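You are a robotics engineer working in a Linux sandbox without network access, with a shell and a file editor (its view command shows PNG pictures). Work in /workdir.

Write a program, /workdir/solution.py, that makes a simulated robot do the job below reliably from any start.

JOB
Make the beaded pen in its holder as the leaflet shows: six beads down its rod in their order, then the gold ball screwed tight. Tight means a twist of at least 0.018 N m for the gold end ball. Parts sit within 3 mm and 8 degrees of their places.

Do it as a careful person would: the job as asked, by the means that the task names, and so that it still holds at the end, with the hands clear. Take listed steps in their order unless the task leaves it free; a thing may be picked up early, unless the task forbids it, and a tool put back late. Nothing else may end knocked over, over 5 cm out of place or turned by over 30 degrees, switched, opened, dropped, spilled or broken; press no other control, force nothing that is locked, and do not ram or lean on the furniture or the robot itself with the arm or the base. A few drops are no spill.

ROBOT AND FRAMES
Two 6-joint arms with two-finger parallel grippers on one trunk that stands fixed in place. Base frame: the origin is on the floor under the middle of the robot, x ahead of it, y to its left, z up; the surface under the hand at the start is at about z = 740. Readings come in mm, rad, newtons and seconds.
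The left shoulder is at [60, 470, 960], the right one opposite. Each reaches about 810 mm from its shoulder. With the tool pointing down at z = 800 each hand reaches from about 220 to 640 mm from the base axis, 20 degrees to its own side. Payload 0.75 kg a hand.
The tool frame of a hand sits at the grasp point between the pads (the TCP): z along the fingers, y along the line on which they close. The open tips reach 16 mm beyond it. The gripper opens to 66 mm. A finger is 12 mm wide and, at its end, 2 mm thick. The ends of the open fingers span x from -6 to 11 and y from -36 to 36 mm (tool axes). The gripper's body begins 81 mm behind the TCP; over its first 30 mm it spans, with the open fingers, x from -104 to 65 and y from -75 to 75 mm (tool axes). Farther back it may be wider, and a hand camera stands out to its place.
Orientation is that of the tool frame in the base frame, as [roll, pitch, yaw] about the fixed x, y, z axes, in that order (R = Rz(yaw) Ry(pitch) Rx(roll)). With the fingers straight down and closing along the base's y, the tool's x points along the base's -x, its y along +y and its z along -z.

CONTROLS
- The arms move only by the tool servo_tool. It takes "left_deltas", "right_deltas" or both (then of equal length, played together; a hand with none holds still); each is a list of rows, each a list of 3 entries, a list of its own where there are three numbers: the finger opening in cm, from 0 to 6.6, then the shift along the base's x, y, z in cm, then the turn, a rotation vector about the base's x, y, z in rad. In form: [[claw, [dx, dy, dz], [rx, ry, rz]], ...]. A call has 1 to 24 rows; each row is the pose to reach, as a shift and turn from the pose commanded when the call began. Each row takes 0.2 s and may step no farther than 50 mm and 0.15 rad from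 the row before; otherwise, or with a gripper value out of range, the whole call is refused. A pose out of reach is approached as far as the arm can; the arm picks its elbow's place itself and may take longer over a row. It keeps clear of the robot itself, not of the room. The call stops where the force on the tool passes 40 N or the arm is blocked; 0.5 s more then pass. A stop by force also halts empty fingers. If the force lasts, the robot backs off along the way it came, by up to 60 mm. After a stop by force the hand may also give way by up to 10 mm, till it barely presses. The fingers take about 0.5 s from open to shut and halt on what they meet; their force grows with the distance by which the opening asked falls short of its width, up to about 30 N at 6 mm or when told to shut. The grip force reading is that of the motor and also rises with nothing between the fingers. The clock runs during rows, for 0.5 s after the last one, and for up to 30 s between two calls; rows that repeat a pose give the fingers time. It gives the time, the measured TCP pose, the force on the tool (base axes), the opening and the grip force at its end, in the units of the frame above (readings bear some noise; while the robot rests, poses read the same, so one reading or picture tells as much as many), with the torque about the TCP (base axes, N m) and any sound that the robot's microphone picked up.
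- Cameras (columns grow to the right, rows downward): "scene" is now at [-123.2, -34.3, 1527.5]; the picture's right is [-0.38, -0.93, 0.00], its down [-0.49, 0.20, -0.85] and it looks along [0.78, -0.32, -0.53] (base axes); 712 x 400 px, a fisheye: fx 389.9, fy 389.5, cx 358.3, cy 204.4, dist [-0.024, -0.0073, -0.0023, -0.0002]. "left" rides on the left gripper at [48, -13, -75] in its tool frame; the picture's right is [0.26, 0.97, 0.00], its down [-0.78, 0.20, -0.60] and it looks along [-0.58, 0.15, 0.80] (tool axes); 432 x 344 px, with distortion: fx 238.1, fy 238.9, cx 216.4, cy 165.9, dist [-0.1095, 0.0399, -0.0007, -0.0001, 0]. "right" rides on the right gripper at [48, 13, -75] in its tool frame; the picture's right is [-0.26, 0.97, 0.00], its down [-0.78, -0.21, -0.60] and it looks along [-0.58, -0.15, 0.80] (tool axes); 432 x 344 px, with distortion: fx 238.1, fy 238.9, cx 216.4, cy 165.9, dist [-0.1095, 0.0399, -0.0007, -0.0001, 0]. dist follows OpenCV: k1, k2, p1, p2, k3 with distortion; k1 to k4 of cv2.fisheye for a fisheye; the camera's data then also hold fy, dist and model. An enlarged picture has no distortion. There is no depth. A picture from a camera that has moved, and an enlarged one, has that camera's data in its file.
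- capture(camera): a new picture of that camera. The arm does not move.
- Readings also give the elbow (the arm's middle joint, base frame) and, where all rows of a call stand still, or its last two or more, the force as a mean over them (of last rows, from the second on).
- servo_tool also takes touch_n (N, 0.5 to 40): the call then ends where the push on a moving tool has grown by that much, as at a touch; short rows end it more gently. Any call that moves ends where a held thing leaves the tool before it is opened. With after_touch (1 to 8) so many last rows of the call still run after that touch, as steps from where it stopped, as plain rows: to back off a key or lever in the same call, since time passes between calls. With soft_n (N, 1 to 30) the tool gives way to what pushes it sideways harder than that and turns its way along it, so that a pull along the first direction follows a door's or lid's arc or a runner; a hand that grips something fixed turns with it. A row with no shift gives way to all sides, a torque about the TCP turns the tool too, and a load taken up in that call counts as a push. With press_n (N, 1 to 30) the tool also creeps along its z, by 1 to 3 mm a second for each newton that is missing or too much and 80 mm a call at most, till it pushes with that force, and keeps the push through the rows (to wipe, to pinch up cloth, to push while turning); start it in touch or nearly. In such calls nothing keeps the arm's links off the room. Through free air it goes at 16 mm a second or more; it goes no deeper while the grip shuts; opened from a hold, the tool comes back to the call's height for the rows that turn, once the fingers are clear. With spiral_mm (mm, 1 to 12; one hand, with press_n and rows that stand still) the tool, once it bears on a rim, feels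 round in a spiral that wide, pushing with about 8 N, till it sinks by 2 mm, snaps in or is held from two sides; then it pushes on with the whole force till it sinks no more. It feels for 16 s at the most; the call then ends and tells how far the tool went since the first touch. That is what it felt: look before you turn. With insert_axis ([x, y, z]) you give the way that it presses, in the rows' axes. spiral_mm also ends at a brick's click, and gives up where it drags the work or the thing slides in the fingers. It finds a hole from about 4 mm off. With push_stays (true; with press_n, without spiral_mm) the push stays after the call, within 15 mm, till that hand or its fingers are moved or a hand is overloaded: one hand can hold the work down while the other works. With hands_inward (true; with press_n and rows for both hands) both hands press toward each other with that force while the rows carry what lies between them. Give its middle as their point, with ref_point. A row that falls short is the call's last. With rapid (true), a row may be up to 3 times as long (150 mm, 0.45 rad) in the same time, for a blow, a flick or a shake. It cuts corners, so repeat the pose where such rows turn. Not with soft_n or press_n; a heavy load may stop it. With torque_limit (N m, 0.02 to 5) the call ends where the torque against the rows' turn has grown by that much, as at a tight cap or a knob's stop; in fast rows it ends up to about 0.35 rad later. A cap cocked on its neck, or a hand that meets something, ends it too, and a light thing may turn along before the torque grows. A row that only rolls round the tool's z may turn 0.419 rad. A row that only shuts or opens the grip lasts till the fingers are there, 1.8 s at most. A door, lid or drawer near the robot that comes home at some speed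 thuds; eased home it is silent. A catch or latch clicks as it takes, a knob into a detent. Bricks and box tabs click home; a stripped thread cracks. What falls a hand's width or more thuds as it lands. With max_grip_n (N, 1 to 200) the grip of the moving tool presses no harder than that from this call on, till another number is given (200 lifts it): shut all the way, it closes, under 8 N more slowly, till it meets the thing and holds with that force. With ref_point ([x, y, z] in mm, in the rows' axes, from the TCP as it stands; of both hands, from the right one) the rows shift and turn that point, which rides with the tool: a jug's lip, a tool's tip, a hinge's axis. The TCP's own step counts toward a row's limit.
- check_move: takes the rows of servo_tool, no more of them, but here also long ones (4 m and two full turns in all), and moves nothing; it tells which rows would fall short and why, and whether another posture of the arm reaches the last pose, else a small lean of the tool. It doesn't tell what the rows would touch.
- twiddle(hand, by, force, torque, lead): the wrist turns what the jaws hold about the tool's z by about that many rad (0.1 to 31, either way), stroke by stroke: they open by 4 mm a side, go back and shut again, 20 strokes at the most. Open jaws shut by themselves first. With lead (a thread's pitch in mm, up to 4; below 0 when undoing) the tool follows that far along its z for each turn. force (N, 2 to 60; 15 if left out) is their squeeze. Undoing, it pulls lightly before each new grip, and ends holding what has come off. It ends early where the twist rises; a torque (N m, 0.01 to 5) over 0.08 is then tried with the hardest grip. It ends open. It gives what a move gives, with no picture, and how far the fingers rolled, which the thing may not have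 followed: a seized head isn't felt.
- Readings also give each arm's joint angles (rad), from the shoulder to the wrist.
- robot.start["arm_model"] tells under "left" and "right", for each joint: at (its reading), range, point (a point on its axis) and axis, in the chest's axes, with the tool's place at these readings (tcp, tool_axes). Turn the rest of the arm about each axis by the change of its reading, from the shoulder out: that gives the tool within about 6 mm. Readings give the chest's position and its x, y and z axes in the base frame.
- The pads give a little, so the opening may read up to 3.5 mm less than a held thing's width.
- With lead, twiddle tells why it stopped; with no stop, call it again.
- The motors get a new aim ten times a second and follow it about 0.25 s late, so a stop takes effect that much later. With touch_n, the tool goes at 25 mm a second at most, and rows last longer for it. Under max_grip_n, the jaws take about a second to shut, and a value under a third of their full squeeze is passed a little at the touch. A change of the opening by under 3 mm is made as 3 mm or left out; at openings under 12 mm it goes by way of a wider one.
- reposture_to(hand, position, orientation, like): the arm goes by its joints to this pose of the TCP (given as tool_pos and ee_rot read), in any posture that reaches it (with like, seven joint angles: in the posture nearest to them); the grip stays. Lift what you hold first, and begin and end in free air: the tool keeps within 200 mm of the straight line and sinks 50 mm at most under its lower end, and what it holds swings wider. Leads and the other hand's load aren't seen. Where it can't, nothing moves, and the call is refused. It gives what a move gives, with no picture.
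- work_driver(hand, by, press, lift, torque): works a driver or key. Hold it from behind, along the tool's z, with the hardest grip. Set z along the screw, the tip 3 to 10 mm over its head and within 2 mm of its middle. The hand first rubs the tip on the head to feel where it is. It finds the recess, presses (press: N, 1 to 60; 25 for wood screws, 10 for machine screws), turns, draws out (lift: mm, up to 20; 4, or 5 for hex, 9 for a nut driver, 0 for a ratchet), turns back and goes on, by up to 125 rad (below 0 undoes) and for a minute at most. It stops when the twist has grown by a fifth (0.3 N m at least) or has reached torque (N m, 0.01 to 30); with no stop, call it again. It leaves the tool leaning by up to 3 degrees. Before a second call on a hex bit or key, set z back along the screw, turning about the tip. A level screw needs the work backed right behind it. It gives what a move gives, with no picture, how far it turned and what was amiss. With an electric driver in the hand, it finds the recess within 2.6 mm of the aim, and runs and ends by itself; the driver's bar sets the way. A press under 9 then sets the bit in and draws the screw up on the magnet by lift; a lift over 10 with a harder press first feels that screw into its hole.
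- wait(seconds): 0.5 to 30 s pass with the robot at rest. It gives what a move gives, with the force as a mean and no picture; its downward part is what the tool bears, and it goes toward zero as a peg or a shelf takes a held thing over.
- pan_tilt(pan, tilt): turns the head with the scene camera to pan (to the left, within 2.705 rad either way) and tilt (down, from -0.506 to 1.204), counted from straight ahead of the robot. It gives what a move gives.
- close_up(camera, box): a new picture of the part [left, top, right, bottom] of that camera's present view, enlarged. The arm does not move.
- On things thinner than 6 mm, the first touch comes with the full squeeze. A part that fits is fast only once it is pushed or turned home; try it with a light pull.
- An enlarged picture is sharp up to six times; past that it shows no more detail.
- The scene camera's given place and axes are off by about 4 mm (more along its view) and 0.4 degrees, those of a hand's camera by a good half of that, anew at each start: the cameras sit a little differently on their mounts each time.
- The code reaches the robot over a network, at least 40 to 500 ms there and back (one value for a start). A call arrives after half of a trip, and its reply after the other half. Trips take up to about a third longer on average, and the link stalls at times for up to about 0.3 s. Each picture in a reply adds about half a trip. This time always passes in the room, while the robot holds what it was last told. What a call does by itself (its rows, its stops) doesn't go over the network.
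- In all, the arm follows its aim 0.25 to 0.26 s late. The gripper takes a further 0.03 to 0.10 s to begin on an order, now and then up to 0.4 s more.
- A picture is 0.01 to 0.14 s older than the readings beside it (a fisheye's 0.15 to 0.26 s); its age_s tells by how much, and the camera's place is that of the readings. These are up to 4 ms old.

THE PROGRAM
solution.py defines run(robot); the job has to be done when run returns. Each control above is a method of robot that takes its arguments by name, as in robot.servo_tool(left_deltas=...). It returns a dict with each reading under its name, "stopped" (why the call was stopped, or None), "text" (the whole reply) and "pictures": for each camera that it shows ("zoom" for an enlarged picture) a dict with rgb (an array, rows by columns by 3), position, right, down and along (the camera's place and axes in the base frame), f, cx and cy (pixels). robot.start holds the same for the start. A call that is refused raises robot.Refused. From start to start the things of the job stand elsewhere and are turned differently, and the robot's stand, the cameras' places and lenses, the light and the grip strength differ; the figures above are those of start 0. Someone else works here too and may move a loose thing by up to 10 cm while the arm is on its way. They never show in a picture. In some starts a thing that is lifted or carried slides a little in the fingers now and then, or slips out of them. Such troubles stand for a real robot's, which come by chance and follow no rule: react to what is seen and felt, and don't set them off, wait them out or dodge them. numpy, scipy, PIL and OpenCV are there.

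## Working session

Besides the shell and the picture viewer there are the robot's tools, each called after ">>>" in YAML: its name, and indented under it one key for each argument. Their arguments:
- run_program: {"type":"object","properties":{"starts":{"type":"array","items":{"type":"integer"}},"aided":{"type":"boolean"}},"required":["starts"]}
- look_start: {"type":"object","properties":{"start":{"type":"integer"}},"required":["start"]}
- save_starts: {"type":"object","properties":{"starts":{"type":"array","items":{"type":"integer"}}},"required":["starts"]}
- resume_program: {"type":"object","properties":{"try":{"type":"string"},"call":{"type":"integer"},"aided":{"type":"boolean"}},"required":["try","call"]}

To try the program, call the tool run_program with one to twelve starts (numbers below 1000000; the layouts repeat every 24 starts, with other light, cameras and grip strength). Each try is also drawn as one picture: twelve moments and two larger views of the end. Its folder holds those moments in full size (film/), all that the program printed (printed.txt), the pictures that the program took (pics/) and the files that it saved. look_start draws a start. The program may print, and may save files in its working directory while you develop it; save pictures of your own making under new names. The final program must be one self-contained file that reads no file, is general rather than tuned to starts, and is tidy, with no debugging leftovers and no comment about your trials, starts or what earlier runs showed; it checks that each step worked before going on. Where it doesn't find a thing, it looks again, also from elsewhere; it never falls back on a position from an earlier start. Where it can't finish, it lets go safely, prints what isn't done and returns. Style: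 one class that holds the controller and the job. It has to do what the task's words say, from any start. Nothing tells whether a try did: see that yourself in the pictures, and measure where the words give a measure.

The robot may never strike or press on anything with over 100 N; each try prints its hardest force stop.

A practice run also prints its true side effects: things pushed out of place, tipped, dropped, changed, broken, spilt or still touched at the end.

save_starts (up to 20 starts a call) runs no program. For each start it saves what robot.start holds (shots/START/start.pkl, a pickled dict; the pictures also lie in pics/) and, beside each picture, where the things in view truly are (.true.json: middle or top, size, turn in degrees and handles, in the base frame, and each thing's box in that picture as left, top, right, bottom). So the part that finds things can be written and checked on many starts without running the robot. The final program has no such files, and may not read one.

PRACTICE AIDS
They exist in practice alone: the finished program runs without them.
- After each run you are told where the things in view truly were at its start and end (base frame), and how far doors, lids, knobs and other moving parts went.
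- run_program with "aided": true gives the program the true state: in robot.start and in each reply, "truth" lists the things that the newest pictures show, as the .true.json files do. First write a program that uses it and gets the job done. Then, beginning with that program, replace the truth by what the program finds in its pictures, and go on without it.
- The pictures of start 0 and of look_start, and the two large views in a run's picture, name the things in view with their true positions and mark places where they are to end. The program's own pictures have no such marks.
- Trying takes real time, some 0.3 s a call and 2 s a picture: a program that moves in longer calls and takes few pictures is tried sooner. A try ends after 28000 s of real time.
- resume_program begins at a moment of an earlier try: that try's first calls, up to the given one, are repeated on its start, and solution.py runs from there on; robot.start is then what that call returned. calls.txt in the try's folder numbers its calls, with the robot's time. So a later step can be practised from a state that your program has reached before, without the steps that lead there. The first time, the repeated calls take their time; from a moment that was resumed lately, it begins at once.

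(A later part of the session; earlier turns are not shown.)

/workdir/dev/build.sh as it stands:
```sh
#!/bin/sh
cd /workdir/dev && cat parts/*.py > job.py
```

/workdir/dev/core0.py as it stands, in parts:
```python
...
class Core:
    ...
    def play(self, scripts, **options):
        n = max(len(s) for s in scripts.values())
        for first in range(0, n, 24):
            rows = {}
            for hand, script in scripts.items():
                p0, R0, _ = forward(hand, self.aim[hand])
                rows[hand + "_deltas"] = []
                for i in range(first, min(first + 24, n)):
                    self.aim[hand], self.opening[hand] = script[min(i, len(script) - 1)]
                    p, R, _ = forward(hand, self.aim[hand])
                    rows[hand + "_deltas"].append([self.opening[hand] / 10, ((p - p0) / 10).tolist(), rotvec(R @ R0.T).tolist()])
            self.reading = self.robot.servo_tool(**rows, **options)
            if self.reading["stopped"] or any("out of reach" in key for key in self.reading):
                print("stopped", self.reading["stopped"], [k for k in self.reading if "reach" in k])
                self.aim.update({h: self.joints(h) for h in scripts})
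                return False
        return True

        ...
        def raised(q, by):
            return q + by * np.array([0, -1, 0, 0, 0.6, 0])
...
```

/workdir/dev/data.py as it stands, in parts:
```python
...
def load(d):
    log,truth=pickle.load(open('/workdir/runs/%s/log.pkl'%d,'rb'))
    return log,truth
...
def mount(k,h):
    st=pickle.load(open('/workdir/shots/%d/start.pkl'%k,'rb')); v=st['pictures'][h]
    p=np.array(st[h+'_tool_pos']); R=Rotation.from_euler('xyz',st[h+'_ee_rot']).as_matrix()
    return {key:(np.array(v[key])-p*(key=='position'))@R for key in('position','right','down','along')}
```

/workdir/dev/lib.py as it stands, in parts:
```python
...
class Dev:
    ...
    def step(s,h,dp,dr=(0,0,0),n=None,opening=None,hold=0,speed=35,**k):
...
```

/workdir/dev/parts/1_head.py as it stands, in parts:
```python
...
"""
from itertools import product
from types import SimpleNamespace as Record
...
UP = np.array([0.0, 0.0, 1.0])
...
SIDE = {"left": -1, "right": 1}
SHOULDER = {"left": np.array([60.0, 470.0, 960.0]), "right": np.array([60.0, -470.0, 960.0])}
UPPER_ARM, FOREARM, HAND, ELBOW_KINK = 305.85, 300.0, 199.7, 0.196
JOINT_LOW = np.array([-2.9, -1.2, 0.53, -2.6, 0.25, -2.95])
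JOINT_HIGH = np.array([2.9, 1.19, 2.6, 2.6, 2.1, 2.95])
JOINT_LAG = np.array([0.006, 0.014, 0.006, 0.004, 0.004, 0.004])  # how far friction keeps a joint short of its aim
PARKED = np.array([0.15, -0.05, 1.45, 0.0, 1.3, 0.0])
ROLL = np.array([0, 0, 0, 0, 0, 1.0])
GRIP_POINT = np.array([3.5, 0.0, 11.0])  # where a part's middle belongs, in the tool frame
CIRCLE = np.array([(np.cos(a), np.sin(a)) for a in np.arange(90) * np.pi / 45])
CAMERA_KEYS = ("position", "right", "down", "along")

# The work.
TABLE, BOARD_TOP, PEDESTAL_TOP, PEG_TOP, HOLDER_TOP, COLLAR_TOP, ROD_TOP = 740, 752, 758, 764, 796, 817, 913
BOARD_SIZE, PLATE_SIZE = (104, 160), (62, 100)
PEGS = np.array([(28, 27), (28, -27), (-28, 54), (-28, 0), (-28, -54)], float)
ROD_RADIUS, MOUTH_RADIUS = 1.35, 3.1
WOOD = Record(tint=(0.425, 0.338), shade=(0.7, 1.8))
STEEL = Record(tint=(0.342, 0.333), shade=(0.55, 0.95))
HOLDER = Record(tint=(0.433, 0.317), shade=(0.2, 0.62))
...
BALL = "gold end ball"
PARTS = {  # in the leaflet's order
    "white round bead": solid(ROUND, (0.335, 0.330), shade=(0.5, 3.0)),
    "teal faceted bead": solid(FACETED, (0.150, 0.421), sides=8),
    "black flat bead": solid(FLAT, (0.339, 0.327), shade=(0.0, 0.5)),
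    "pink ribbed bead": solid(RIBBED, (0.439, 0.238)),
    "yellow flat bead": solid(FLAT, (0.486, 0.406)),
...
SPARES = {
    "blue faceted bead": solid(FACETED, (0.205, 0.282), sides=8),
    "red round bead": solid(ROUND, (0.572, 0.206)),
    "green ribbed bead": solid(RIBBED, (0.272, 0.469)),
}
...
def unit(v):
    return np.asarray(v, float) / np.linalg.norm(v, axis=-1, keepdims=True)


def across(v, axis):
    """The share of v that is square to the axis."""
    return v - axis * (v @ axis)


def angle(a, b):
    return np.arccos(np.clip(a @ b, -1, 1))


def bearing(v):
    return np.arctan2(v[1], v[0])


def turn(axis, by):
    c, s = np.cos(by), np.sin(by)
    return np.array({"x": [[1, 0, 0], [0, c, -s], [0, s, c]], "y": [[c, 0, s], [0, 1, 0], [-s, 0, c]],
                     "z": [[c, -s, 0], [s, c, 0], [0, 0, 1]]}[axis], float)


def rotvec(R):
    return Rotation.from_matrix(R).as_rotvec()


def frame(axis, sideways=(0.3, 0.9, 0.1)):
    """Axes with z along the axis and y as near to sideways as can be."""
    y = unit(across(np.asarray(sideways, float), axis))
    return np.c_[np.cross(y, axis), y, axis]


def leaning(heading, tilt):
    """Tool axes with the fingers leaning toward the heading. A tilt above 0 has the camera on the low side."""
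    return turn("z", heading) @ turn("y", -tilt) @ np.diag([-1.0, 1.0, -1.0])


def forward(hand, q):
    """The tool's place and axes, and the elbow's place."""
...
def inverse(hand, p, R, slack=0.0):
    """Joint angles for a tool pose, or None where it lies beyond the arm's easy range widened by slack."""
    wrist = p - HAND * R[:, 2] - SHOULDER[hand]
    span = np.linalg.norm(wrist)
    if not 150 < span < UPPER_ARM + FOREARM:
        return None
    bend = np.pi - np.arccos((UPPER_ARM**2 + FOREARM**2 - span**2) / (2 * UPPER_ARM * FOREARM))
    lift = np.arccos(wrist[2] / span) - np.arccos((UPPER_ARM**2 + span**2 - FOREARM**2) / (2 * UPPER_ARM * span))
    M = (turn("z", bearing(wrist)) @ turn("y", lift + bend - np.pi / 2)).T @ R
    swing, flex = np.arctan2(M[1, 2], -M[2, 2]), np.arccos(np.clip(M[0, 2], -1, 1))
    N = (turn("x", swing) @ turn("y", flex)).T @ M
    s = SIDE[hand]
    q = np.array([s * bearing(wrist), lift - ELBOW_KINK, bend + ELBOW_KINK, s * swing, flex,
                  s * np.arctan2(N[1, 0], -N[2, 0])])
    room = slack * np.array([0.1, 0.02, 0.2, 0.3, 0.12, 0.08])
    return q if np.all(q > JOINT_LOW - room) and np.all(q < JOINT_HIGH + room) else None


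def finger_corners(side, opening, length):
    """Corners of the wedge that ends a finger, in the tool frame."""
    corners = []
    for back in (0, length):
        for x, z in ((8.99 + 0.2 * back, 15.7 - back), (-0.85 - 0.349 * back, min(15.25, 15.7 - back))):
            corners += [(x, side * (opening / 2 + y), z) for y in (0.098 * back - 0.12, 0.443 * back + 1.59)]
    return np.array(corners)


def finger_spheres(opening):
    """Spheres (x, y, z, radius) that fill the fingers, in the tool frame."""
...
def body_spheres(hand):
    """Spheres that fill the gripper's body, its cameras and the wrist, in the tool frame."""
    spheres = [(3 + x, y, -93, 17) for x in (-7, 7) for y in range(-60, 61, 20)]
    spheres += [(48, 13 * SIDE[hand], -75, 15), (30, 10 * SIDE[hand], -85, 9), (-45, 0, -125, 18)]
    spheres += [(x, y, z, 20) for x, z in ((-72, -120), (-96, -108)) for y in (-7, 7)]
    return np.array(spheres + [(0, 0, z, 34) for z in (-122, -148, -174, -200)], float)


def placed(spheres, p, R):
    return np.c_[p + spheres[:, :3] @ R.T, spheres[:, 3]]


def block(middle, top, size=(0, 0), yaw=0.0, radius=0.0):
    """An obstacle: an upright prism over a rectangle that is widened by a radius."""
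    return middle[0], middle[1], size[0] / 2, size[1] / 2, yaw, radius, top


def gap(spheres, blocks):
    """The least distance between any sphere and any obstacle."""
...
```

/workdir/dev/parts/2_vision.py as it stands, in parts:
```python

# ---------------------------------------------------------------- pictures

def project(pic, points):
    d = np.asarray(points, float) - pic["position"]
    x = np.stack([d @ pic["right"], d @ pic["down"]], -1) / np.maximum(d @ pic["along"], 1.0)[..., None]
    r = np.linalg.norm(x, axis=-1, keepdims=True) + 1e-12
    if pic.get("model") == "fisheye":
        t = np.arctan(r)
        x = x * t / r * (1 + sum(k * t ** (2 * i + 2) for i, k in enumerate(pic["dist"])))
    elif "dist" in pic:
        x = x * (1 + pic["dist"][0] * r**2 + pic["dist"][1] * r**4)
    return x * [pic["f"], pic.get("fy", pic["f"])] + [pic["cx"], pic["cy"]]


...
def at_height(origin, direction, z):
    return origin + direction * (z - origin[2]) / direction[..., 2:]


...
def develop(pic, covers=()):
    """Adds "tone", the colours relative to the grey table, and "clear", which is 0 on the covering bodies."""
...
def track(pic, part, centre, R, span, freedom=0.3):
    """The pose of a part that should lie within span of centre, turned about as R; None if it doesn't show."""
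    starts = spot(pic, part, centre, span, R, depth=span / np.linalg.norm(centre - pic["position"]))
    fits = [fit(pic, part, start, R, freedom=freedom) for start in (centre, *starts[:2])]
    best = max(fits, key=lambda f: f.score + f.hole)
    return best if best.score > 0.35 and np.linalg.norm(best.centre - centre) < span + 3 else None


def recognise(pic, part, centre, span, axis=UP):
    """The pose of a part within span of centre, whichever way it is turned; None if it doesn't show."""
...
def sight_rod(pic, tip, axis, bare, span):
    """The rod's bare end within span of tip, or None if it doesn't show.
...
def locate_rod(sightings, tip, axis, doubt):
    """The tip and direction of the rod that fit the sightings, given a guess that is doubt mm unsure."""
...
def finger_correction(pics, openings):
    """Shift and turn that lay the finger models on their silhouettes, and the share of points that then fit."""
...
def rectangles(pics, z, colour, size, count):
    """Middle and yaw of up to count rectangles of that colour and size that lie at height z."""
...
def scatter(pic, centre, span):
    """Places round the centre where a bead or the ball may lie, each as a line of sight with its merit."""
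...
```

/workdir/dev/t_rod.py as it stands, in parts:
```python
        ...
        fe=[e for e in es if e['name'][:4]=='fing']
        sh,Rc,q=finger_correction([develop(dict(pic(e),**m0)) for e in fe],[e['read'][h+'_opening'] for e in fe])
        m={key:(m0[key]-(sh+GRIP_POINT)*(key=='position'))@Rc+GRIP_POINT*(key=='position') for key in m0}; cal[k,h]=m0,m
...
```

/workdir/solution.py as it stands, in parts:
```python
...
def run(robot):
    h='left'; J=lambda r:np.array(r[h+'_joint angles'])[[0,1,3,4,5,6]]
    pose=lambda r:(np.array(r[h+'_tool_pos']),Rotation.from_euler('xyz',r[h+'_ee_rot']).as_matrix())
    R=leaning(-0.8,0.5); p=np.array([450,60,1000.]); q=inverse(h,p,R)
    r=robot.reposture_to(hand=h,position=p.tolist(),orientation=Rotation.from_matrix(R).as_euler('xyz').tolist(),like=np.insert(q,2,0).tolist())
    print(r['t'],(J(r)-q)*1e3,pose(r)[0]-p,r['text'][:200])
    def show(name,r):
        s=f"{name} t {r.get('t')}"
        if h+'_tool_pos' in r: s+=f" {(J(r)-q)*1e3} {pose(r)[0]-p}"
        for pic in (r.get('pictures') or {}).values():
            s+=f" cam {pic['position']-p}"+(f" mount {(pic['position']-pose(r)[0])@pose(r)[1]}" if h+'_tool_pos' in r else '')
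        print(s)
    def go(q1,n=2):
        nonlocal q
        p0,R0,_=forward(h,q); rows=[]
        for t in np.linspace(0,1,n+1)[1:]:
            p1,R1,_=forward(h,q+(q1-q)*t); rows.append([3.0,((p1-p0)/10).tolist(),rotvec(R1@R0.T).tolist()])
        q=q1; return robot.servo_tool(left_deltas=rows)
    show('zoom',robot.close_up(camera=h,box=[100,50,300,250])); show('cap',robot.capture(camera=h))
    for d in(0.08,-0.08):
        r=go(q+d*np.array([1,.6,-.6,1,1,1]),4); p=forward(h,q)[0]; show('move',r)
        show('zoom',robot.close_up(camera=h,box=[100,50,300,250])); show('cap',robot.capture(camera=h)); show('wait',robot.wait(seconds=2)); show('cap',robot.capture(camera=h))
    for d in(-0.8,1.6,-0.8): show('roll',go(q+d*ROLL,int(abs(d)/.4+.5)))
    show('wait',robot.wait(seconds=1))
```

```bash
cd /workdir
python3 - <<'E'
import re
p='/workdir/dev/parts/1_head.py'; s=open(p).read()
s=s.replace('''JOINT_LAG = np.array([0.006, 0.014, 0.006, 0.004, 0.004, 0.004])  # how far friction keeps a joint short of its aim
''','''JOINT_SAG = np.array([0, 0.021, 0.011, 0, 0.002, 0])  # how far gravity draws a joint beyond its aim
JOINT_DRAG = np.array([0.004, 0.013, 0.006, 0.003, 0.003, 0.008])  # how far friction keeps it short of its aim
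''')
s=s.replace('''GRIP_POINT = np.array([3.5, 0.0, 11.0])  # where a part's middle belongs, in the tool frame
''','''GRIP_POINT = np.array([3.5, 0.0, 11.0])  # where a part's middle belongs, in the tool frame
SPIN_POINT = np.array([0.0, 0.0, 9.5])  # the same on the axis of the wrist roll, for screwing
CAMERA_POINT = {"left": np.array([48, -12.7, -75]), "right": np.array([48, 12.7, -75])}
''')
s=s.replace('''CAMERA_KEYS = ("position", "right", "down", "along")
''','''CAMERA_AXES = ("right", "down", "along")
''')
s=s.replace('''def leaning(heading, tilt):''','''def swing(a, b):
    """The shortest turn that takes direction a to direction b."""
    return Rotation.from_rotvec(np.cross(a, b) / np.sinc(angle(a, b) / np.pi)).as_matrix()


def leaning(heading, tilt):''')
s=s.replace('''    swing, flex = np.arctan2(M[1, 2], -M[2, 2]), np.arccos(np.clip(M[0, 2], -1, 1))
    N = (turn("x", swing) @ turn("y", flex)).T @ M''','''    twist, flex = np.arctan2(M[1, 2], -M[2, 2]), np.arccos(np.clip(M[0, 2], -1, 1))
    N = (turn("x", twist) @ turn("y", flex)).T @ M''').replace("s * swing, flex","s * twist, flex")
s=s.replace('''def finger_corners(''','''def raised(hand, q, height):
    """Joint angles that have the tool above its place at q, at that height or higher, and drawn in where it must be."""
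    p, R, _ = forward(hand, q)
    if p[2] >= height:
        return q
    wrist = p + (height - p[2]) * UP - HAND * R[:, 2] - SHOULDER[hand]
    wrist[:2] *= min(1, np.sqrt(596**2 - wrist[2] ** 2) / np.linalg.norm(wrist[:2]))
    high = inverse(hand, SHOULDER[hand] + wrist + HAND * R[:, 2], R, slack=99)
    return np.clip(np.unwrap([q, high], axis=0)[1], JOINT_LOW, JOINT_HIGH)


def finger_corners(''')
open(p,'w').write(s)
E
cat > dev/parts/3_job.py <<'E'


# ---------------------------------------------------------------- the robot and its job

class PenMaker:
    """Works with one arm at a time. A step that fails raises RuntimeError; the job then looks again and retries."""

    def __init__(self, robot):
        self.robot, self.reading = robot, robot.start
        self.views = dict(robot.start["pictures"])
        self.arms = {}
        for hand in SIDE:
            self.arm = self.arms[hand] = Record(hand=hand, opening=66.0, parked=False, synced=False, rod=None,
                                                sag=JOINT_SAG.copy(), drag=JOINT_DRAG.copy(), way=np.zeros(6),
                                                skew=np.eye(3), held=None)
            self.arm.given = self.pose()[1].T @ camera_axes(self.views[hand])
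            self.arm.mount = CAMERA_POINT[hand], self.arm.given
        self.pen, self.boards, self.items, self.blocks = None, [], {}, []
        self.done, self.misses = [], []

    # Moving

    def joints(self):
        return np.delete(self.reading[self.arm.hand + "_joint angles"], 2)

    def pose(self):
        """The tool's place and axes. The skew is what the readings are known to miss of the hand's true lean."""
        R = Rotation.from_euler("xyz", self.reading[self.arm.hand + "_ee_rot"]).as_matrix()
        return np.array(self.reading[self.arm.hand + "_tool_pos"]), self.arm.skew @ R

    def where(self, point):
        p, R = self.pose()
        return p + R @ point

    def solve(self, point, place, R):
        """Joint angles that bring a point of the tool to the place, with the tool's axes as R."""
        q = inverse(self.arm.hand, place - R @ point, self.arm.skew.T @ R, slack=1)
        if q is None:
            raise RuntimeError("a pose is out of reach")
        return q

    def play(self, steps, **options):
        """Runs the arm through pairs of joint aims and opening, one pair a row."""
        arm = self.arm
        arm.parked = False
        for first in range(0, len(steps), 24):
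            p0, R0, _ = forward(arm.hand, arm.aim)
            rows = []
            for arm.aim, arm.opening in steps[first:first + 24]:
                p, R, _ = forward(arm.hand, arm.aim)
                rows.append([arm.opening / 10, ((p - p0) / 10).tolist(), rotvec(R @ R0.T).tolist()])
            self.reading = self.robot.servo_tool(**{arm.hand + "_deltas": rows}, **options)
            if self.reading["stopped"] or any("out of reach" in key for key in self.reading):
                arm.aim, arm.synced = self.joints() - arm.sag, False
                raise RuntimeError(f"the {arm.hand} arm stopped short: {self.reading['stopped']}")

    def paced(self, aims, pace):
        """Steps of at most pace mm that lead through the joint aims."""
        aims = [self.arm.aim, *aims]
        qs = np.concatenate([np.linspace(a, b, 20) for a, b in zip(aims, aims[1:])])
        poses = [forward(self.arm.hand, q) for q in qs]
        cost = [max(np.linalg.norm(b[0] - a[0]) / pace, np.linalg.norm(rotvec(b[1] @ a[1].T)) / 0.135, 1e-9)
                for a, b in zip(poses, poses[1:])]
        run = np.concatenate([[0], np.cumsum(cost)])
        marks = np.linspace(0, run[-1], int(run[-1]) + 2)[1:]
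        return [(np.array([np.interp(mark, run, joint) for joint in qs.T]), self.arm.opening) for mark in marks]

    def move(self, goal, pace=15, free=True):
        """Takes the joints to the goal, allowing for sag and drag; a move through free air updates both."""
        arm, start = self.arm, self.joints()
        way = np.sign(goal - start) * (np.abs(goal - start) > 0.0012)
        steps = self.paced([np.where(way, q - arm.sag + way * arm.drag, arm.aim) for q in (start, goal)], pace)
        self.play(steps + steps[-1:])
        if free:
            beyond = (self.joints() - goal) * np.abs(way)
            reversed_nearby = (way != arm.way) & (np.abs(goal - start).max() < 0.25)
            drag = np.clip(arm.drag - reversed_nearby * way * beyond / 2, 0.4 * JOINT_DRAG, 2 * JOINT_DRAG)
            arm.sag, arm.drag = arm.sag + beyond + way * (drag - arm.drag), drag
        arm.way = np.where(way, way, arm.way)

    def reach(self, point, place, R, tolerance=1.5):
        for _ in range(3):
            self.move(self.solve(point, place, R))
            if np.linalg.norm(self.where(point) - place) < tolerance:
                return

    def nudge(self, point, shift):
        """Moves a point of the tool sideways by a little, with the wrist alone: its joints stick the least."""
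        q, wrist = self.joints(), np.eye(6)[3:5]
        places = [p + R @ point for p, R, _ in (forward(self.arm.hand, x) for x in (q, *(q + 0.01 * wrist)))]
        self.move(q + np.linalg.solve(np.transpose(places[1:] - places[0])[:2] / 0.01, shift[:2]) @ wrist)

    def lower(self, point, depths):
        """Lowers a point of the tool to one depth after the other, till it bears on something; gives the way it went."""
        start, R = self.where(point), self.pose()[1]
        for depth in depths:
            self.move(self.solve(point, start - depth * UP, R), pace=5, free=False)
            if depth - (start - self.where(point))[2] > 4:
                break
        return self.where(point) - start

    def rolling(self, to, opening, start=None):
        """Steps that turn nothing but the wrist roll."""
        start = self.arm.aim[5] if start is None else start
        rolls = np.linspace(start, to, int(abs(to - start) / 0.4) + 2)[1:]
        return [(np.append(self.arm.aim[:5], roll), opening) for roll in rolls]

    def set_fingers(self, opening, **options):
        self.play([(self.arm.aim, opening)], **options)

    def let_go(self, opening):
        """Stops pressing, and then opens."""
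        self.play(self.paced([self.joints() - self.arm.sag], 15))
        self.set_fingers(opening)
        self.arm.held = None

    def room(self, hand, q, opening):
        """The least distance of the whole hand from anything on the table."""
        p, R, _ = forward(hand, q)
        return gap(placed(np.vstack([finger_spheres(opening), body_spheres(hand)]), p, R), self.blocks)

    def travel(self, goal, opening=None):
        """Goes straight up, across above everything, and straight down to the goal."""
        arm = self.arm
        for height in range(980, 1101, 30):
            over = [raised(arm.hand, q, height) for q in (self.joints(), goal)]
            if min(self.room(arm.hand, q, 66) for q in np.linspace(*over, 15)) > 30:
                break
        steps = self.paced([q - arm.sag for q in over], 42)
        self.play(steps[:-1] + [(steps[-1][0], arm.opening if opening is None else opening)])
        self.move(goal, pace=36)

    def park(self):
        """Takes the arm out of the scene camera's view, and makes sure that its aim is known."""
        arm = self.arm
        if not arm.parked and self.blocks:
            self.travel(PARKED)
        if not arm.synced:
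            p, R, _ = forward(arm.hand, PARKED)
            self.reading = self.robot.reposture_to(hand=arm.hand, position=p.tolist(), like=np.insert(PARKED, 2, 0).tolist(),
                                                   orientation=Rotation.from_matrix(R).as_euler("xyz").tolist())
            arm.aim, arm.synced = PARKED, True
        arm.parked, arm.skew = True, np.eye(3)

    def use(self, hand):
        if hand != self.arm.hand:
            self.park()
            self.arm = self.arms[hand]

    # Looking

    def zoom(self, camera, view, centre, radius):
        height, width = view["rgb"].shape[:2]
        half = min(radius * view["f"] / np.linalg.norm(centre - view["position"]), height / 2)
        u = np.clip(project(view, centre), half, [width - half, height - half])
        return self.robot.close_up(camera=camera, box=np.r_[u - half, u + half].tolist())["pictures"]["zoom"]

    def overlook(self, centre, radius):
        return develop(self.zoom("scene", self.views["scene"], np.asarray(centre, float), radius))

    def look(self, centre, radius):
        """An enlarged picture from the working hand, with the tool's pose at that moment."""
        arm = self.arm
        pic = self.zoom(arm.hand, mounted(self.views[arm.hand], arm.mount, *self.pose()), centre, radius)
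        R = Rotation.from_matrix(camera_axes(pic) @ arm.given.T).as_matrix()
        p, R = pic["position"] - R @ CAMERA_POINT[arm.hand], arm.skew @ R
        fingers = [p + finger_corners(side, self.reading[arm.hand + "_opening"], 60) @ R.T for side in (-1, 1)]
        return develop(dict(mounted(pic, arm.mount, p, R), tool=(p, R)), fingers)

    def calibrate(self):
        """Finds how the hand's camera truly sits, from the silhouettes of the fingers."""
        arm = self.arm
        for pitch in (0, 0.35, -0.35):
            self.move(PARKED + np.eye(6)[4] * pitch, pace=40)
            pics, openings = [], []
            for opening in (36, 16):
                self.set_fingers(opening)
                pic = self.look(self.where([3, 0, 5]), 32)
                pics.append(develop(mounted(pic, arm.mount, np.zeros(3), np.eye(3))))
                openings.append(self.reading[arm.hand + "_opening"])
            shift, R, share = finger_correction(pics, openings)
            if share > 0.6:
                arm.mount = (arm.mount[0] - shift - GRIP_POINT) @ R + GRIP_POINT, R.T @ arm.mount[1]
                return
        raise RuntimeError(f"the {arm.hand} camera doesn't show the fingers clearly")

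    def find_pen(self):
        for pan, tilt in ((0.03, 0.85), (0.25, 0.75), (-0.2, 0.95)):
            self.reading = self.robot.pan_tilt(pan=pan, tilt=tilt)
            self.views["scene"] = self.robot.capture(camera="scene")["pictures"]["scene"]
            holders = rectangles([self.overlook(centre, 290) for centre in TILES], TABLE + 5, HOLDER, PLATE_SIZE, 1)
            if holders:
                self.pen = holders[0]
                return
        raise RuntimeError("the pen's holder is nowhere to be seen")

    def on_pen(self, height):
        return np.append(self.pen.middle[:2], height)

    def survey(self):
        """Maps the boards and the loose parts."""
        self.park()
        tiles = [self.overlook(centre, 290) for centre in TILES]
        self.boards = rectangles(tiles, BOARD_TOP, WOOD, BOARD_SIZE, 2)
        self.items = self.identify([spot for pic, centre in zip(tiles, TILES) for spot in scatter(pic, centre, 290)])
        x, y, _ = self.pen.middle
        self.blocks = [block((x, y), TABLE, radius=2000), block((x, y), TABLE + 5, PLATE_SIZE, self.pen.yaw),
                       block((x, y), HOLDER_TOP, radius=20), block((x, y), ROD_TOP + 14, radius=12),
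                       block((860, y), 1005, (300, 700))]  # the leaflet stands at the back
        self.blocks += [block((x + 80, y + side * 560), 800, (260, 330)) for side in (-1, 1)]  # boxes stand aside
        for board in self.boards:
            self.blocks.append(block(board.middle, BOARD_TOP, BOARD_SIZE, board.yaw))
            self.blocks += [block(peg, PEG_TOP, radius=5) for peg in pegs(board)]
        self.blocks += [block(item.place, item.place[2] + item.part.half + 1, radius=item.part.radius)
                        for item in self.items.values()]

    def identify(self, spots):
        """The likeliest place of each part that is still loose, from lines of sight to things that resemble one."""
        kept, items = [], {}
        for spot in sorted(spots, key=lambda s: -s.merit):
            spot.part = {**PARTS, **SPARES}[spot.name]
            spot.place, spot.axis = resting_place(spot, self.boards), UP
            if all(np.linalg.norm(across(spot.place - other.place, spot.sight)) > 12 for other in kept):
                kept.append(spot)
        for spot in kept:
            pen = [self.on_pen(z) for z in range(HOLDER_TOP, COLLAR_TOP + int(stack_height(self.done)) + 5, 4)]
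            spot.merit *= 0.4 ** any(np.linalg.norm(across(p - spot.origin, spot.sight)) < 11 for p in pen)
            spot.merit *= 0.5 ** sum(np.linalg.norm(spot.place - miss) < 15 for miss in self.misses)
        for spot in sorted(kept, key=lambda s: -s.merit):
            if spot.merit > 0.16 and spot.name not in self.done:
                items.setdefault(spot.name, spot)
        return items

    def search(self, name):
        """Looks over the table with the hands' cameras, for a part that the scene camera misses."""
        x, y, _ = self.pen.middle
        for centre in [(x + 80, y), *product((380, 600), (y - 300, y - 100, y + 100, y + 300))]:
            centre = np.append(centre, TABLE)
            self.use("left" if centre[1] > 0 else "right")
            R = leaning(bearing(centre - SHOULDER[self.arm.hand]), 0.1)
            self.travel(self.solve(GRIP_POINT, centre + R @ [-125, 0, -240], R), opening=66)
            item = self.identify(scatter(self.look(centre, 170), centre, 170)).get(name)
            if item:
                return item
        raise RuntimeError(f"the {name} is nowhere to be seen")

    def height_on_rod(self, name, expected, span):
        """The height of a part that sits on the rod, as the scene camera shows it, or None."""
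        pic = self.overlook(self.on_pen(expected), 60)
        seen = track(pic, PARTS[name], self.on_pen(expected), np.eye(3), span, freedom=0.05)
        if seen is None:
            return None
        sight = unit(seen.centre - pic["position"])
        place = pic["position"] + sight * ((self.pen.middle - pic["position"])[:2] @ sight[:2]) / (sight[:2] @ sight[:2])
        return place[2] if np.linalg.norm((place - self.pen.middle)[:2]) < 7 else None

    def is_on(self, name):
        self.park()
        seat = COLLAR_TOP + stack_height(self.done) + PARTS[name].half + 2 * (name == BALL)
        height = self.height_on_rod(name, seat, 10)
        return height is not None and abs(height - seat) < 8

    # Picking up and setting down

    def over_rod(self, hand, axis):
        """Tool axes that hold a part's axis upright at the rod, or None if the hand can't thread it that way."""
        lean = np.arctan2(-axis[0], -axis[2])
        R = leaning(bearing(self.pen.middle - SHOULDER[hand]), lean)
        R = swing(R @ axis, UP) @ R
        within_reach = inverse(hand, self.on_pen(ROD_TOP + 30) - R @ GRIP_POINT, R, slack=0.3) is not None
        return R if within_reach and 0.24 < lean < 0.92 and abs(axis[1]) < 0.3 else None

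    def plan_grasp(self, item):
        """The hand, tool axes and opening that have the most room round the part and suit what comes next."""
        part, plans = item.part, []
        foot = item.place[2] - part.half
        others = [b for b in self.blocks if b[-1] > foot + 1 and np.hypot(*(b[:2] - item.place[:2])) > 9]
        upright = abs(item.axis[2]) > 0.94
        headings = np.arange(24) * np.pi / 12 + bearing(item.axis)
        tilts = np.radians((20, 25, 30, 36, 42) if upright else (-36, -28, -15, 0, 15, 28, 36, 42))
        for hand, heading, tilt in product(SIDE, headings, tilts):
            R = leaning(heading, tilt)
            p, axis = item.place - R @ GRIP_POINT, pointing_back(part, R.T @ item.axis)
            hover = p + HOVER * unit(UP - R[:, 2])
            q, high = inverse(hand, p, R), inverse(hand, hover, R)
            if q is None or high is None or abs(axis[1]) > 0.27 or abs(q[5] - high[5]) > 1:
                continue
            lean = np.arctan2(-axis[0], -axis[2])
            direct = self.over_rod(hand, axis) is not None and self.over_rod(hand, turn("y", -0.05) @ axis) is not None
            merit = 6 * direct - 20 * max(lean - MOST_TILT, LEAST_TILT - lean, 0) - 15 * abs(axis[1])
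            merit -= 5 * abs(tilt - 0.52) * upright + 1.2 * abs(q[3]) + 0.5 * abs(q[5]) + 4 * max(0.6 - q[4], 0)
            merit -= 0.5 * max(18 - gap(placed(body_spheres(hand), p, R), self.blocks), 0)
            merit -= 0.3 * max(28 - min(self.room(hand, x, 40) for x in (high, raised(hand, high, 940))), 0)
            for margin in (7, 5, 3.5):
                opening = 2 * (part.radius + margin)
                free = min(gap(placed(finger_spheres(opening), p, R), others), 7)
                plans.append(Record(hand=hand, R=R, opening=opening,
                                    merit=merit + free + 2 * min(free - 2, 0) + 0.6 * margin))
        if not plans:
            raise RuntimeError(f"the {item.name} is out of reach")
        return max(plans, key=lambda plan: plan.merit)

    def hover(self, part, place, axis, R, opening):
        """Travels to a place above the part and finds it from there; None if it isn't there."""
        self.travel(self.solve(GRIP_POINT, place + HOVER * unit(UP - R[:, 2]), R), opening)
        for span in (28, 50):
            seen = recognise(self.look(place, span + 16), part, place, span, axis)
            if seen:
                return seen
        return None

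    def close_in(self, part, seen, point, R):
        """Brings a point of the tool to the part's middle in stages, looking before each; gives the part's pose."""
        for rise, span in ((18, 9), (0, 5), (0, 4), (0, 4)):
            self.reach(point, seen.centre + rise * UP, R, 1.2 + rise / 8)
            pic = self.look(seen.centre, 18 + span)
            seen = track(pic, part, seen.centre, seen.R, span)
            if seen is None:
                raise RuntimeError("the part is no longer where it was seen")
            if np.linalg.norm(pic["tool"][0] + pic["tool"][1] @ point - seen.centre) < 1.6:
                break
        return seen

    def inspect(self, pic):
        """Updates how the held part sits in the fingers."""
        held, (p, R) = self.arm.held, pic["tool"]
        seen = None
        if self.reading[self.arm.hand + "_opening"] > 2 * held.part.half - 5:
            seen = track(pic, held.part, p + R @ held.centre, R @ held.R, 5)
            if seen is None or seen.score < 0.5 or seen.hole < 0.4 and held.part is not PARTS[BALL]:
                seen = recognise(pic, held.part, p + R @ held.centre, 10, R @ held.axis)
        if seen is None:
            raise RuntimeError("the part isn't in the fingers")
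        held.centre, held.R = R.T @ (seen.centre - p), R.T @ seen.R
        held.axis = pointing_back(held.part, held.R[:, 2])
        held.entry = held.centre - held.part.half * held.axis

    def pick(self, name):
        item = self.items.get(name) or self.search(name)
        part = item.part
        for _ in range(3):
            plan = self.plan_grasp(item)
            self.use(plan.hand)
            seen = self.hover(part, item.place, item.axis, plan.R, plan.opening)
            if seen is None:
                self.misses.append(item.place)
                raise RuntimeError(f"the {name} isn't where it seemed to be")
            axis = seen.axis if part is PARTS[BALL] or seen.axis @ item.axis > 0 else -seen.axis
            if angle(axis, item.axis) < 0.33:
                break
            item.axis = axis
        height = -(part.vertices @ frame(item.axis)[2]).min() + 6 * (item.place[2] - part.half > BOARD_TOP + 1)
        tips = (finger_corners(1, 0, 0) * [1, 0, 1] - GRIP_POINT) @ plan.R[2]
        seen = self.close_in(part, seen, GRIP_POINT - plan.R[2] * max(2 - height - tips.min(), 0), plan.R)
        self.set_fingers(0, max_grip_n=14)
        p, R = self.pose()
        self.arm.held = Record(part=part, centre=R.T @ (seen.centre - p) * [1, 0, 1], R=R.T @ seen.R, axis=R.T @ seen.axis)
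        for rise in (10, 40):
            self.move(self.solve(np.zeros(3), p + rise * UP, R), pace=rise / 2)
        self.inspect(self.look(self.where(GRIP_POINT), 24))

    def set_down(self):
        """Stands the held part on a free place that both hands can reach, as upright as the hand can hold it."""
        hand, held, plans = self.arm.hand, self.arm.held, []
        tilt = np.clip(np.arctan2(-held.axis[0], -held.axis[2]), LEAST_TILT, MOST_TILT)
        for x, y, heading in product(range(320, 480, 25), range(-150, 151, 25), np.arange(12) * np.pi / 6):
            place, R = np.array([x, y, TABLE + held.part.half]), leaning(heading, tilt)
            q, high = (inverse(hand, place + rise * UP - R @ held.centre, R) for rise in (0, 35))
            if q is not None and high is not None and abs(q[5] - high[5]) < 1:
                free = gap(np.array([[x, y, TABLE + 2, 0]]), self.blocks[1:])
                body = gap(placed(body_spheres(hand), place - R @ held.centre, R), self.blocks[1:])
                merit = min(free, 65) + min(body, 30) - 0.12 * abs(y - 0.6 * self.pen.middle[1]) - 8 * abs(q[3])
                plans.append((merit - 40 * max(0.6 - q[4], 0), high))
        if not plans:
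            raise RuntimeError("there is no place to set the part down")
        self.arm.skew = np.eye(3)
        self.travel(max(plans, key=lambda plan: plan[0])[1])
        self.lower(held.centre, range(8, 70, 4))
        self.let_go(2 * held.part.radius + 14)

    # Threading and screwing

    def find_rod(self, tip, span):
        """Sights the rod's end from two turns of the wrist; the rod's lean shows the hand's skew."""
        arm, bare, sightings = self.arm, ROD_TOP - COLLAR_TOP - stack_height(self.done), []
        roll = arm.aim[5]
        for by in (-0.8, 0.8, -0.4, 0.4, 0):
            self.play(self.rolling(roll + by, arm.opening))
            pic = self.look(tip - min(bare / 2, 15) * UP, span + 22)
            sightings += filter(None, [sight_rod(pic, tip, UP, bare, span)])
            for pair in combinations(sightings, 2):
                found, axis, misfit = locate_rod(pair, tip, UP, span)
                if misfit < 2.5 and np.linalg.norm(found - tip) < 1.5 * span:
                    self.play(self.rolling(roll, arm.opening))
                    level, p = swing(axis, UP) if bare > 20 else np.eye(3), pic["tool"][0]
                    arm.skew = level @ arm.skew
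                    arm.rod = p + level @ (found - p), arm.skew
                    return arm.rod[0]
        raise RuntimeError("the rod's end doesn't show")

    def learn_rod(self):
        """Finds where the rod is for this arm, if it is within its reach."""
        for lean in (0.52, 0.63, 0.74, 0.85):
            R = self.over_rod(self.arm.hand, -turn("y", lean)[:, 2])
            if R is not None:
                tip = self.on_pen(ROD_TOP)
                self.travel(self.solve(GRIP_POINT, tip + 40 * UP, R), opening=40)
                tip = self.find_rod(tip, 32)
                self.reach(GRIP_POINT, tip + 27 * UP, R, 3)
                self.find_rod(tip, 8)
                return

    def threading_axes(self):
        R = self.over_rod(self.arm.hand, self.arm.held.axis)
        if R is None:
            raise RuntimeError("the part has turned in the fingers")
        return R

    def align(self, tip, offset):
        """Brings the held part's hole just above the rod's end, which must stay in view; gives that end."""
        held, R = self.arm.held, self.threading_axes()
        below = R @ unit(across(-held.axis, unit(held.centre - self.arm.mount[0])))
        clear = ((held.part.vertices @ held.R.T @ R.T @ below).max() + 3) / -below[2] - held.part.half
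        self.reach(held.entry, tip + offset + clear * UP, R, 2)
        for _ in range(6):
            pic = self.look(tip + 8 * UP, 27)
            self.inspect(pic)
            sighting = sight_rod(pic, tip, UP, ROD_TOP - COLLAR_TOP - stack_height(self.done), 4)
            if sighting:
                tip = locate_rod([sighting], tip, UP, 3)[0]
            p, R = pic["tool"]
            off = tip + offset + clear * UP - p - R @ held.entry
            if sighting and np.linalg.norm(off[:2]) < 0.5 and angle(R @ held.axis, UP) < 0.08:
                break
            if sighting and np.linalg.norm(off[:2]) < 3 and abs(off[2]) < 3 and angle(R @ held.axis, UP) < 0.08:
                self.nudge(held.entry, off)
            else:
                clear += 2 * (sighting is None)
                self.reach(held.entry, tip + offset + clear * UP, self.threading_axes())
        return tip, (p + R @ held.entry - tip)[2]

    def thread(self):
        """Lowers the held part on to the rod, and lets go once the rod is inside it."""
        arm, held = self.arm, self.arm.held
        bare = ROD_TOP - COLLAR_TOP - stack_height(self.done)
        tip, arm.skew = arm.rod or (self.on_pen(ROD_TOP + 12), np.eye(3))
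        self.travel(self.solve(held.entry, tip + 20 * UP, self.threading_axes()))
        for miss in (0, 1.5, -1.5, 3, -3):
            tip = self.find_rod(tip, 12 if arm.rod else 35)
            tip, clear = self.align(tip, miss * unit(across(self.pose()[1][:, 2], UP)))
            entry = held.entry
            depths = (1, 4, 7, 10) if held.part is PARTS[BALL] else np.linspace(3, min(bare - 5, 30), 5)
            went = self.lower(entry, clear + np.array(depths))
            self.inspect(self.look(self.where(GRIP_POINT), 24))
            went += self.pose()[1] @ (held.entry - entry)
            if np.linalg.norm(went[:2]) < 4 and -went[2] - clear > (0.8 if held.part is PARTS[BALL] else 8):
                self.let_go(2 * held.part.radius + 14)
                return
            self.reach(held.entry, tip + 18 * UP, self.pose()[1], 3)
        raise RuntimeError("the part won't go on the rod")

    def put_on(self, name):
        """Takes the part to the rod; if it can't be threaded as it was picked up, it is first set down better."""
        for _ in range(4):
            self.survey()
            self.pick(name)
            if self.over_rod(self.arm.hand, self.arm.held.axis) is not None:
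                self.thread()
                if self.is_on(name):
                    return
                raise RuntimeError(f"the {name} doesn't sit on the rod")
            self.set_down()
        raise RuntimeError(f"the {name} can't be taken the right way up")

    def tighten(self):
        """Turns the ball stroke by stroke with the wrist roll, till it holds and the fingers slip round it."""
        self.use(min(SIDE, key=lambda hand: np.linalg.norm(self.pen.middle - SHOULDER[hand])))
        arm, ball = self.arm, PARTS[BALL]
        tip, arm.skew = arm.rod or (self.on_pen(ROD_TOP), np.eye(3))
        heading = bearing(self.pen.middle - SHOULDER[arm.hand])
        tilt = next(t for t in np.arange(0.15, 1, 0.02) if inverse(
            arm.hand, tip + 6 * UP - leaning(heading, t) @ SPIN_POINT, arm.skew.T @ leaning(heading, t)) is not None)
        R = leaning(heading, tilt)
        self.travel(self.solve(SPIN_POINT, tip + 6 * UP + 30 * unit(UP - R[:, 2]), R), opening=30)
        seen = track(self.look(tip + 5 * UP, 28), ball, tip + 5 * UP, np.eye(3), 10, freedom=0.1)
        if seen is None:
            raise RuntimeError("the ball isn't on the rod")
        self.close_in(ball, seen, SPIN_POINT + R[2] * 1.0, R)
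        half = min(np.arcsin(min(0.29 / np.sin(tilt), 1)), 1.1)
        middle, side, twists, turned = arm.aim[5], SIDE[arm.hand], [], 0
        while turned < 90:
            swing_ = half * min(0.35 + turned / 6, 1)
            start = middle - side * swing_
            self.play(self.rolling(start, 26))
            self.set_fingers(0, max_grip_n=8)
            if self.reading[arm.hand + "_opening"] < 10:
                raise RuntimeError("the ball has left the rod")
            self.play(self.rolling(middle + side * swing_, 0))
            twists.append(-np.array(self.reading[arm.hand + "_moment"]) @ self.pose()[1][:, 2])
            self.set_fingers(26)
            turned += 2 * swing_
            if turned > 30 and np.median(twists[-3:]) > np.median(twists[:len(twists) // 2]) + 0.04:
                return
        raise RuntimeError("the ball doesn't come tight")

    # The job

    def persist(self, step, *args):
        """Runs a step; after each failure the hand is emptied and taken away, and the step is tried again."""
        for tries_left in range(5, -1, -1):
            try:
                return step(*args)
            except (RuntimeError, self.robot.Refused) as trouble:
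                print("Setback:", trouble)
                self.clear_hand()
                if not tries_left:
                    raise RuntimeError(trouble) from None

    def clear_hand(self):
        """Sets down whatever the hand still holds and parks it."""
        arm = self.arm
        for _ in range(3):
            try:
                if arm.held and self.reading[arm.hand + "_opening"] > 5:
                    self.set_down()
                elif arm.opening < 20:
                    self.let_go(30)
                return self.park()
            except (RuntimeError, self.robot.Refused) as trouble:
                print("Setback:", trouble)

    def prepare(self):
        for self.arm in self.arms.values():
            self.park()
            self.calibrate()
            self.arm.parked = True
        self.find_pen()
        self.survey()
        for hand in SIDE:
            self.use(hand)
            self.persist(self.learn_rod)

    def make(self):
        try:
            self.prepare()
            for name in PARTS:
                self.persist(self.put_on, name)
                self.done.append(name)
            self.persist(self.tighten)
            self.park()
            print("The pen is finished.")
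        except (RuntimeError, self.robot.Refused) as trouble:
            left = [f"the {name} isn't on the rod" for name in PARTS if name not in self.done]
            print(f"Not done ({trouble}):", "; ".join(left + ["the ball isn't screwed tight"]))


def run(robot):
    PenMaker(robot).make()
E
python3 - <<'E'
p='/workdir/dev/parts/1_head.py'; s=open(p).read()
s=s.replace("from itertools import product","from itertools import combinations, product")
s=s.replace('''CIRCLE = np.array(''','''LEAST_TILT, MOST_TILT = -0.63, 0.74  # beyond these the hand's body or its camera would meet the table
HOVER = 55
CIRCLE = np.array(''')
s=s.replace('''ROD_RADIUS, MOUTH_RADIUS = 1.35, 3.1
''','''ROD_RADIUS, MOUTH_RADIUS = 1.35, 3.1
TILES = np.array([(480, 260, 745), (480, -180, 745)], float)  # middles of the two views that cover the table
''')
s+='''

def pegs(board):
    return board.middle[:2] + PEGS @ turn("z", board.yaw)[:2, :2].T


def resting_place(spot, boards):
    """Where a part that is seen along a line of sight has its middle: on a peg, on a board or on the table."""
    on_peg, on_board, on_table = (at_height(spot.origin, spot.sight, floor + spot.part.half)
                                  for floor in (PEDESTAL_TOP, BOARD_TOP, TABLE))
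    for board in boards:
        if np.linalg.norm(pegs(board) - on_peg[:2], axis=1).min() < 9:
            return on_peg
        if np.all(np.abs((on_board - board.middle) @ turn("z", board.yaw))[:2] < np.array(BOARD_SIZE) / 2 - 2):
            return on_board
    return on_table


def stack_height(names):
    return sum(2 * PARTS[name].half for name in names)


def pointing_back(part, axis):
    """A part's axis in the tool frame. Of a bead, whose ends are alike, it is the end that points to the wrist."""
    return axis if part is PARTS[BALL] or axis[2] < 0 else -axis
'''
open(p,'w').write(s)
p='/workdir/dev/parts/2_vision.py'; s=open(p).read()
s=s.replace('''def project(pic, points):''','''def camera_axes(pic):
    return np.transpose([pic[key] for key in CAMERA_AXES])


def mounted(pic, mount, p, R):
    """The picture with the pose of a camera that has this mount on a tool at p and R."""
    return dict(pic, position=p + R @ mount[0], **dict(zip(CAMERA_AXES, (R @ mount[1]).T)))


def project(pic, points):''')
open(p,'w').write(s)
E
sh dev/build.sh; python3 -c "
import sys; sys.path.insert(0,'dev'); import job; print('ok')"; grep -n CAMERA_KEYS dev/*.py | head; python3 - <<'E'
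import pickle
st=pickle.load(open('/workdir/shots/0/start.pkl','rb')); print({k:(v if k!='rgb' else v.shape) for k,v in st['pictures']['left'].items()}); print(st.keys())
E
```

```text
ok
dev/show.py:21:    m0,m=cal[k,e['cam']]; p=pic(e); C0=np.array([m0[x] for x in CAMERA_KEYS[1:]])
dev/show.py:22:    R=np.array([p[x] for x in CAMERA_KEYS[1:]]).T@C0; P=p['position']-R@m0['position']
dev/t_rod.py:11:        m0=mount(k,h); C0=np.array([m0[x] for x in CAMERA_KEYS[1:]])
dev/t_rod.py:24:                if src=='cam': R=np.array([p[x] for x in CAMERA_KEYS[1:]]).T@C0; P=p['position']-R@m0['position']
{'position': array([ 293.1,   84.3, 1106.3]), 'right': array([-0.2516,  0.9676,  0.0195]), 'down': array([0.7846, 0.1921, 0.5895]), 'along': array([ 0.5666,  0.1637, -0.8075]), 'f': 238.1, 'cx': 216.4, 'cy': 165.9, 'fy': 238.9, 'dist': array([-1.095e-01,  3.990e-02, -7.000e-04, -1.000e-04,  0.000e+00]), 'model': 'radial', 'age_s': 0.107, 'rgb': (344, 432, 3)}
dict_keys(['stopped', 'text', 't', 'left_tool_pos', 'left_ee_rot', 'left_ft_force', 'left_moment', 'left_opening', 'left_grip_force', 'left_joint angles', 'left_elbow', 'right_tool_pos', 'right_ee_rot', 'right_ft_force', 'right_moment', 'right_opening', 'right_grip_force', 'right_joint angles', 'right_elbow', 'chest position', 'chest axes', 'head pan, tilt', 'pictures', 'arm_model'])
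```

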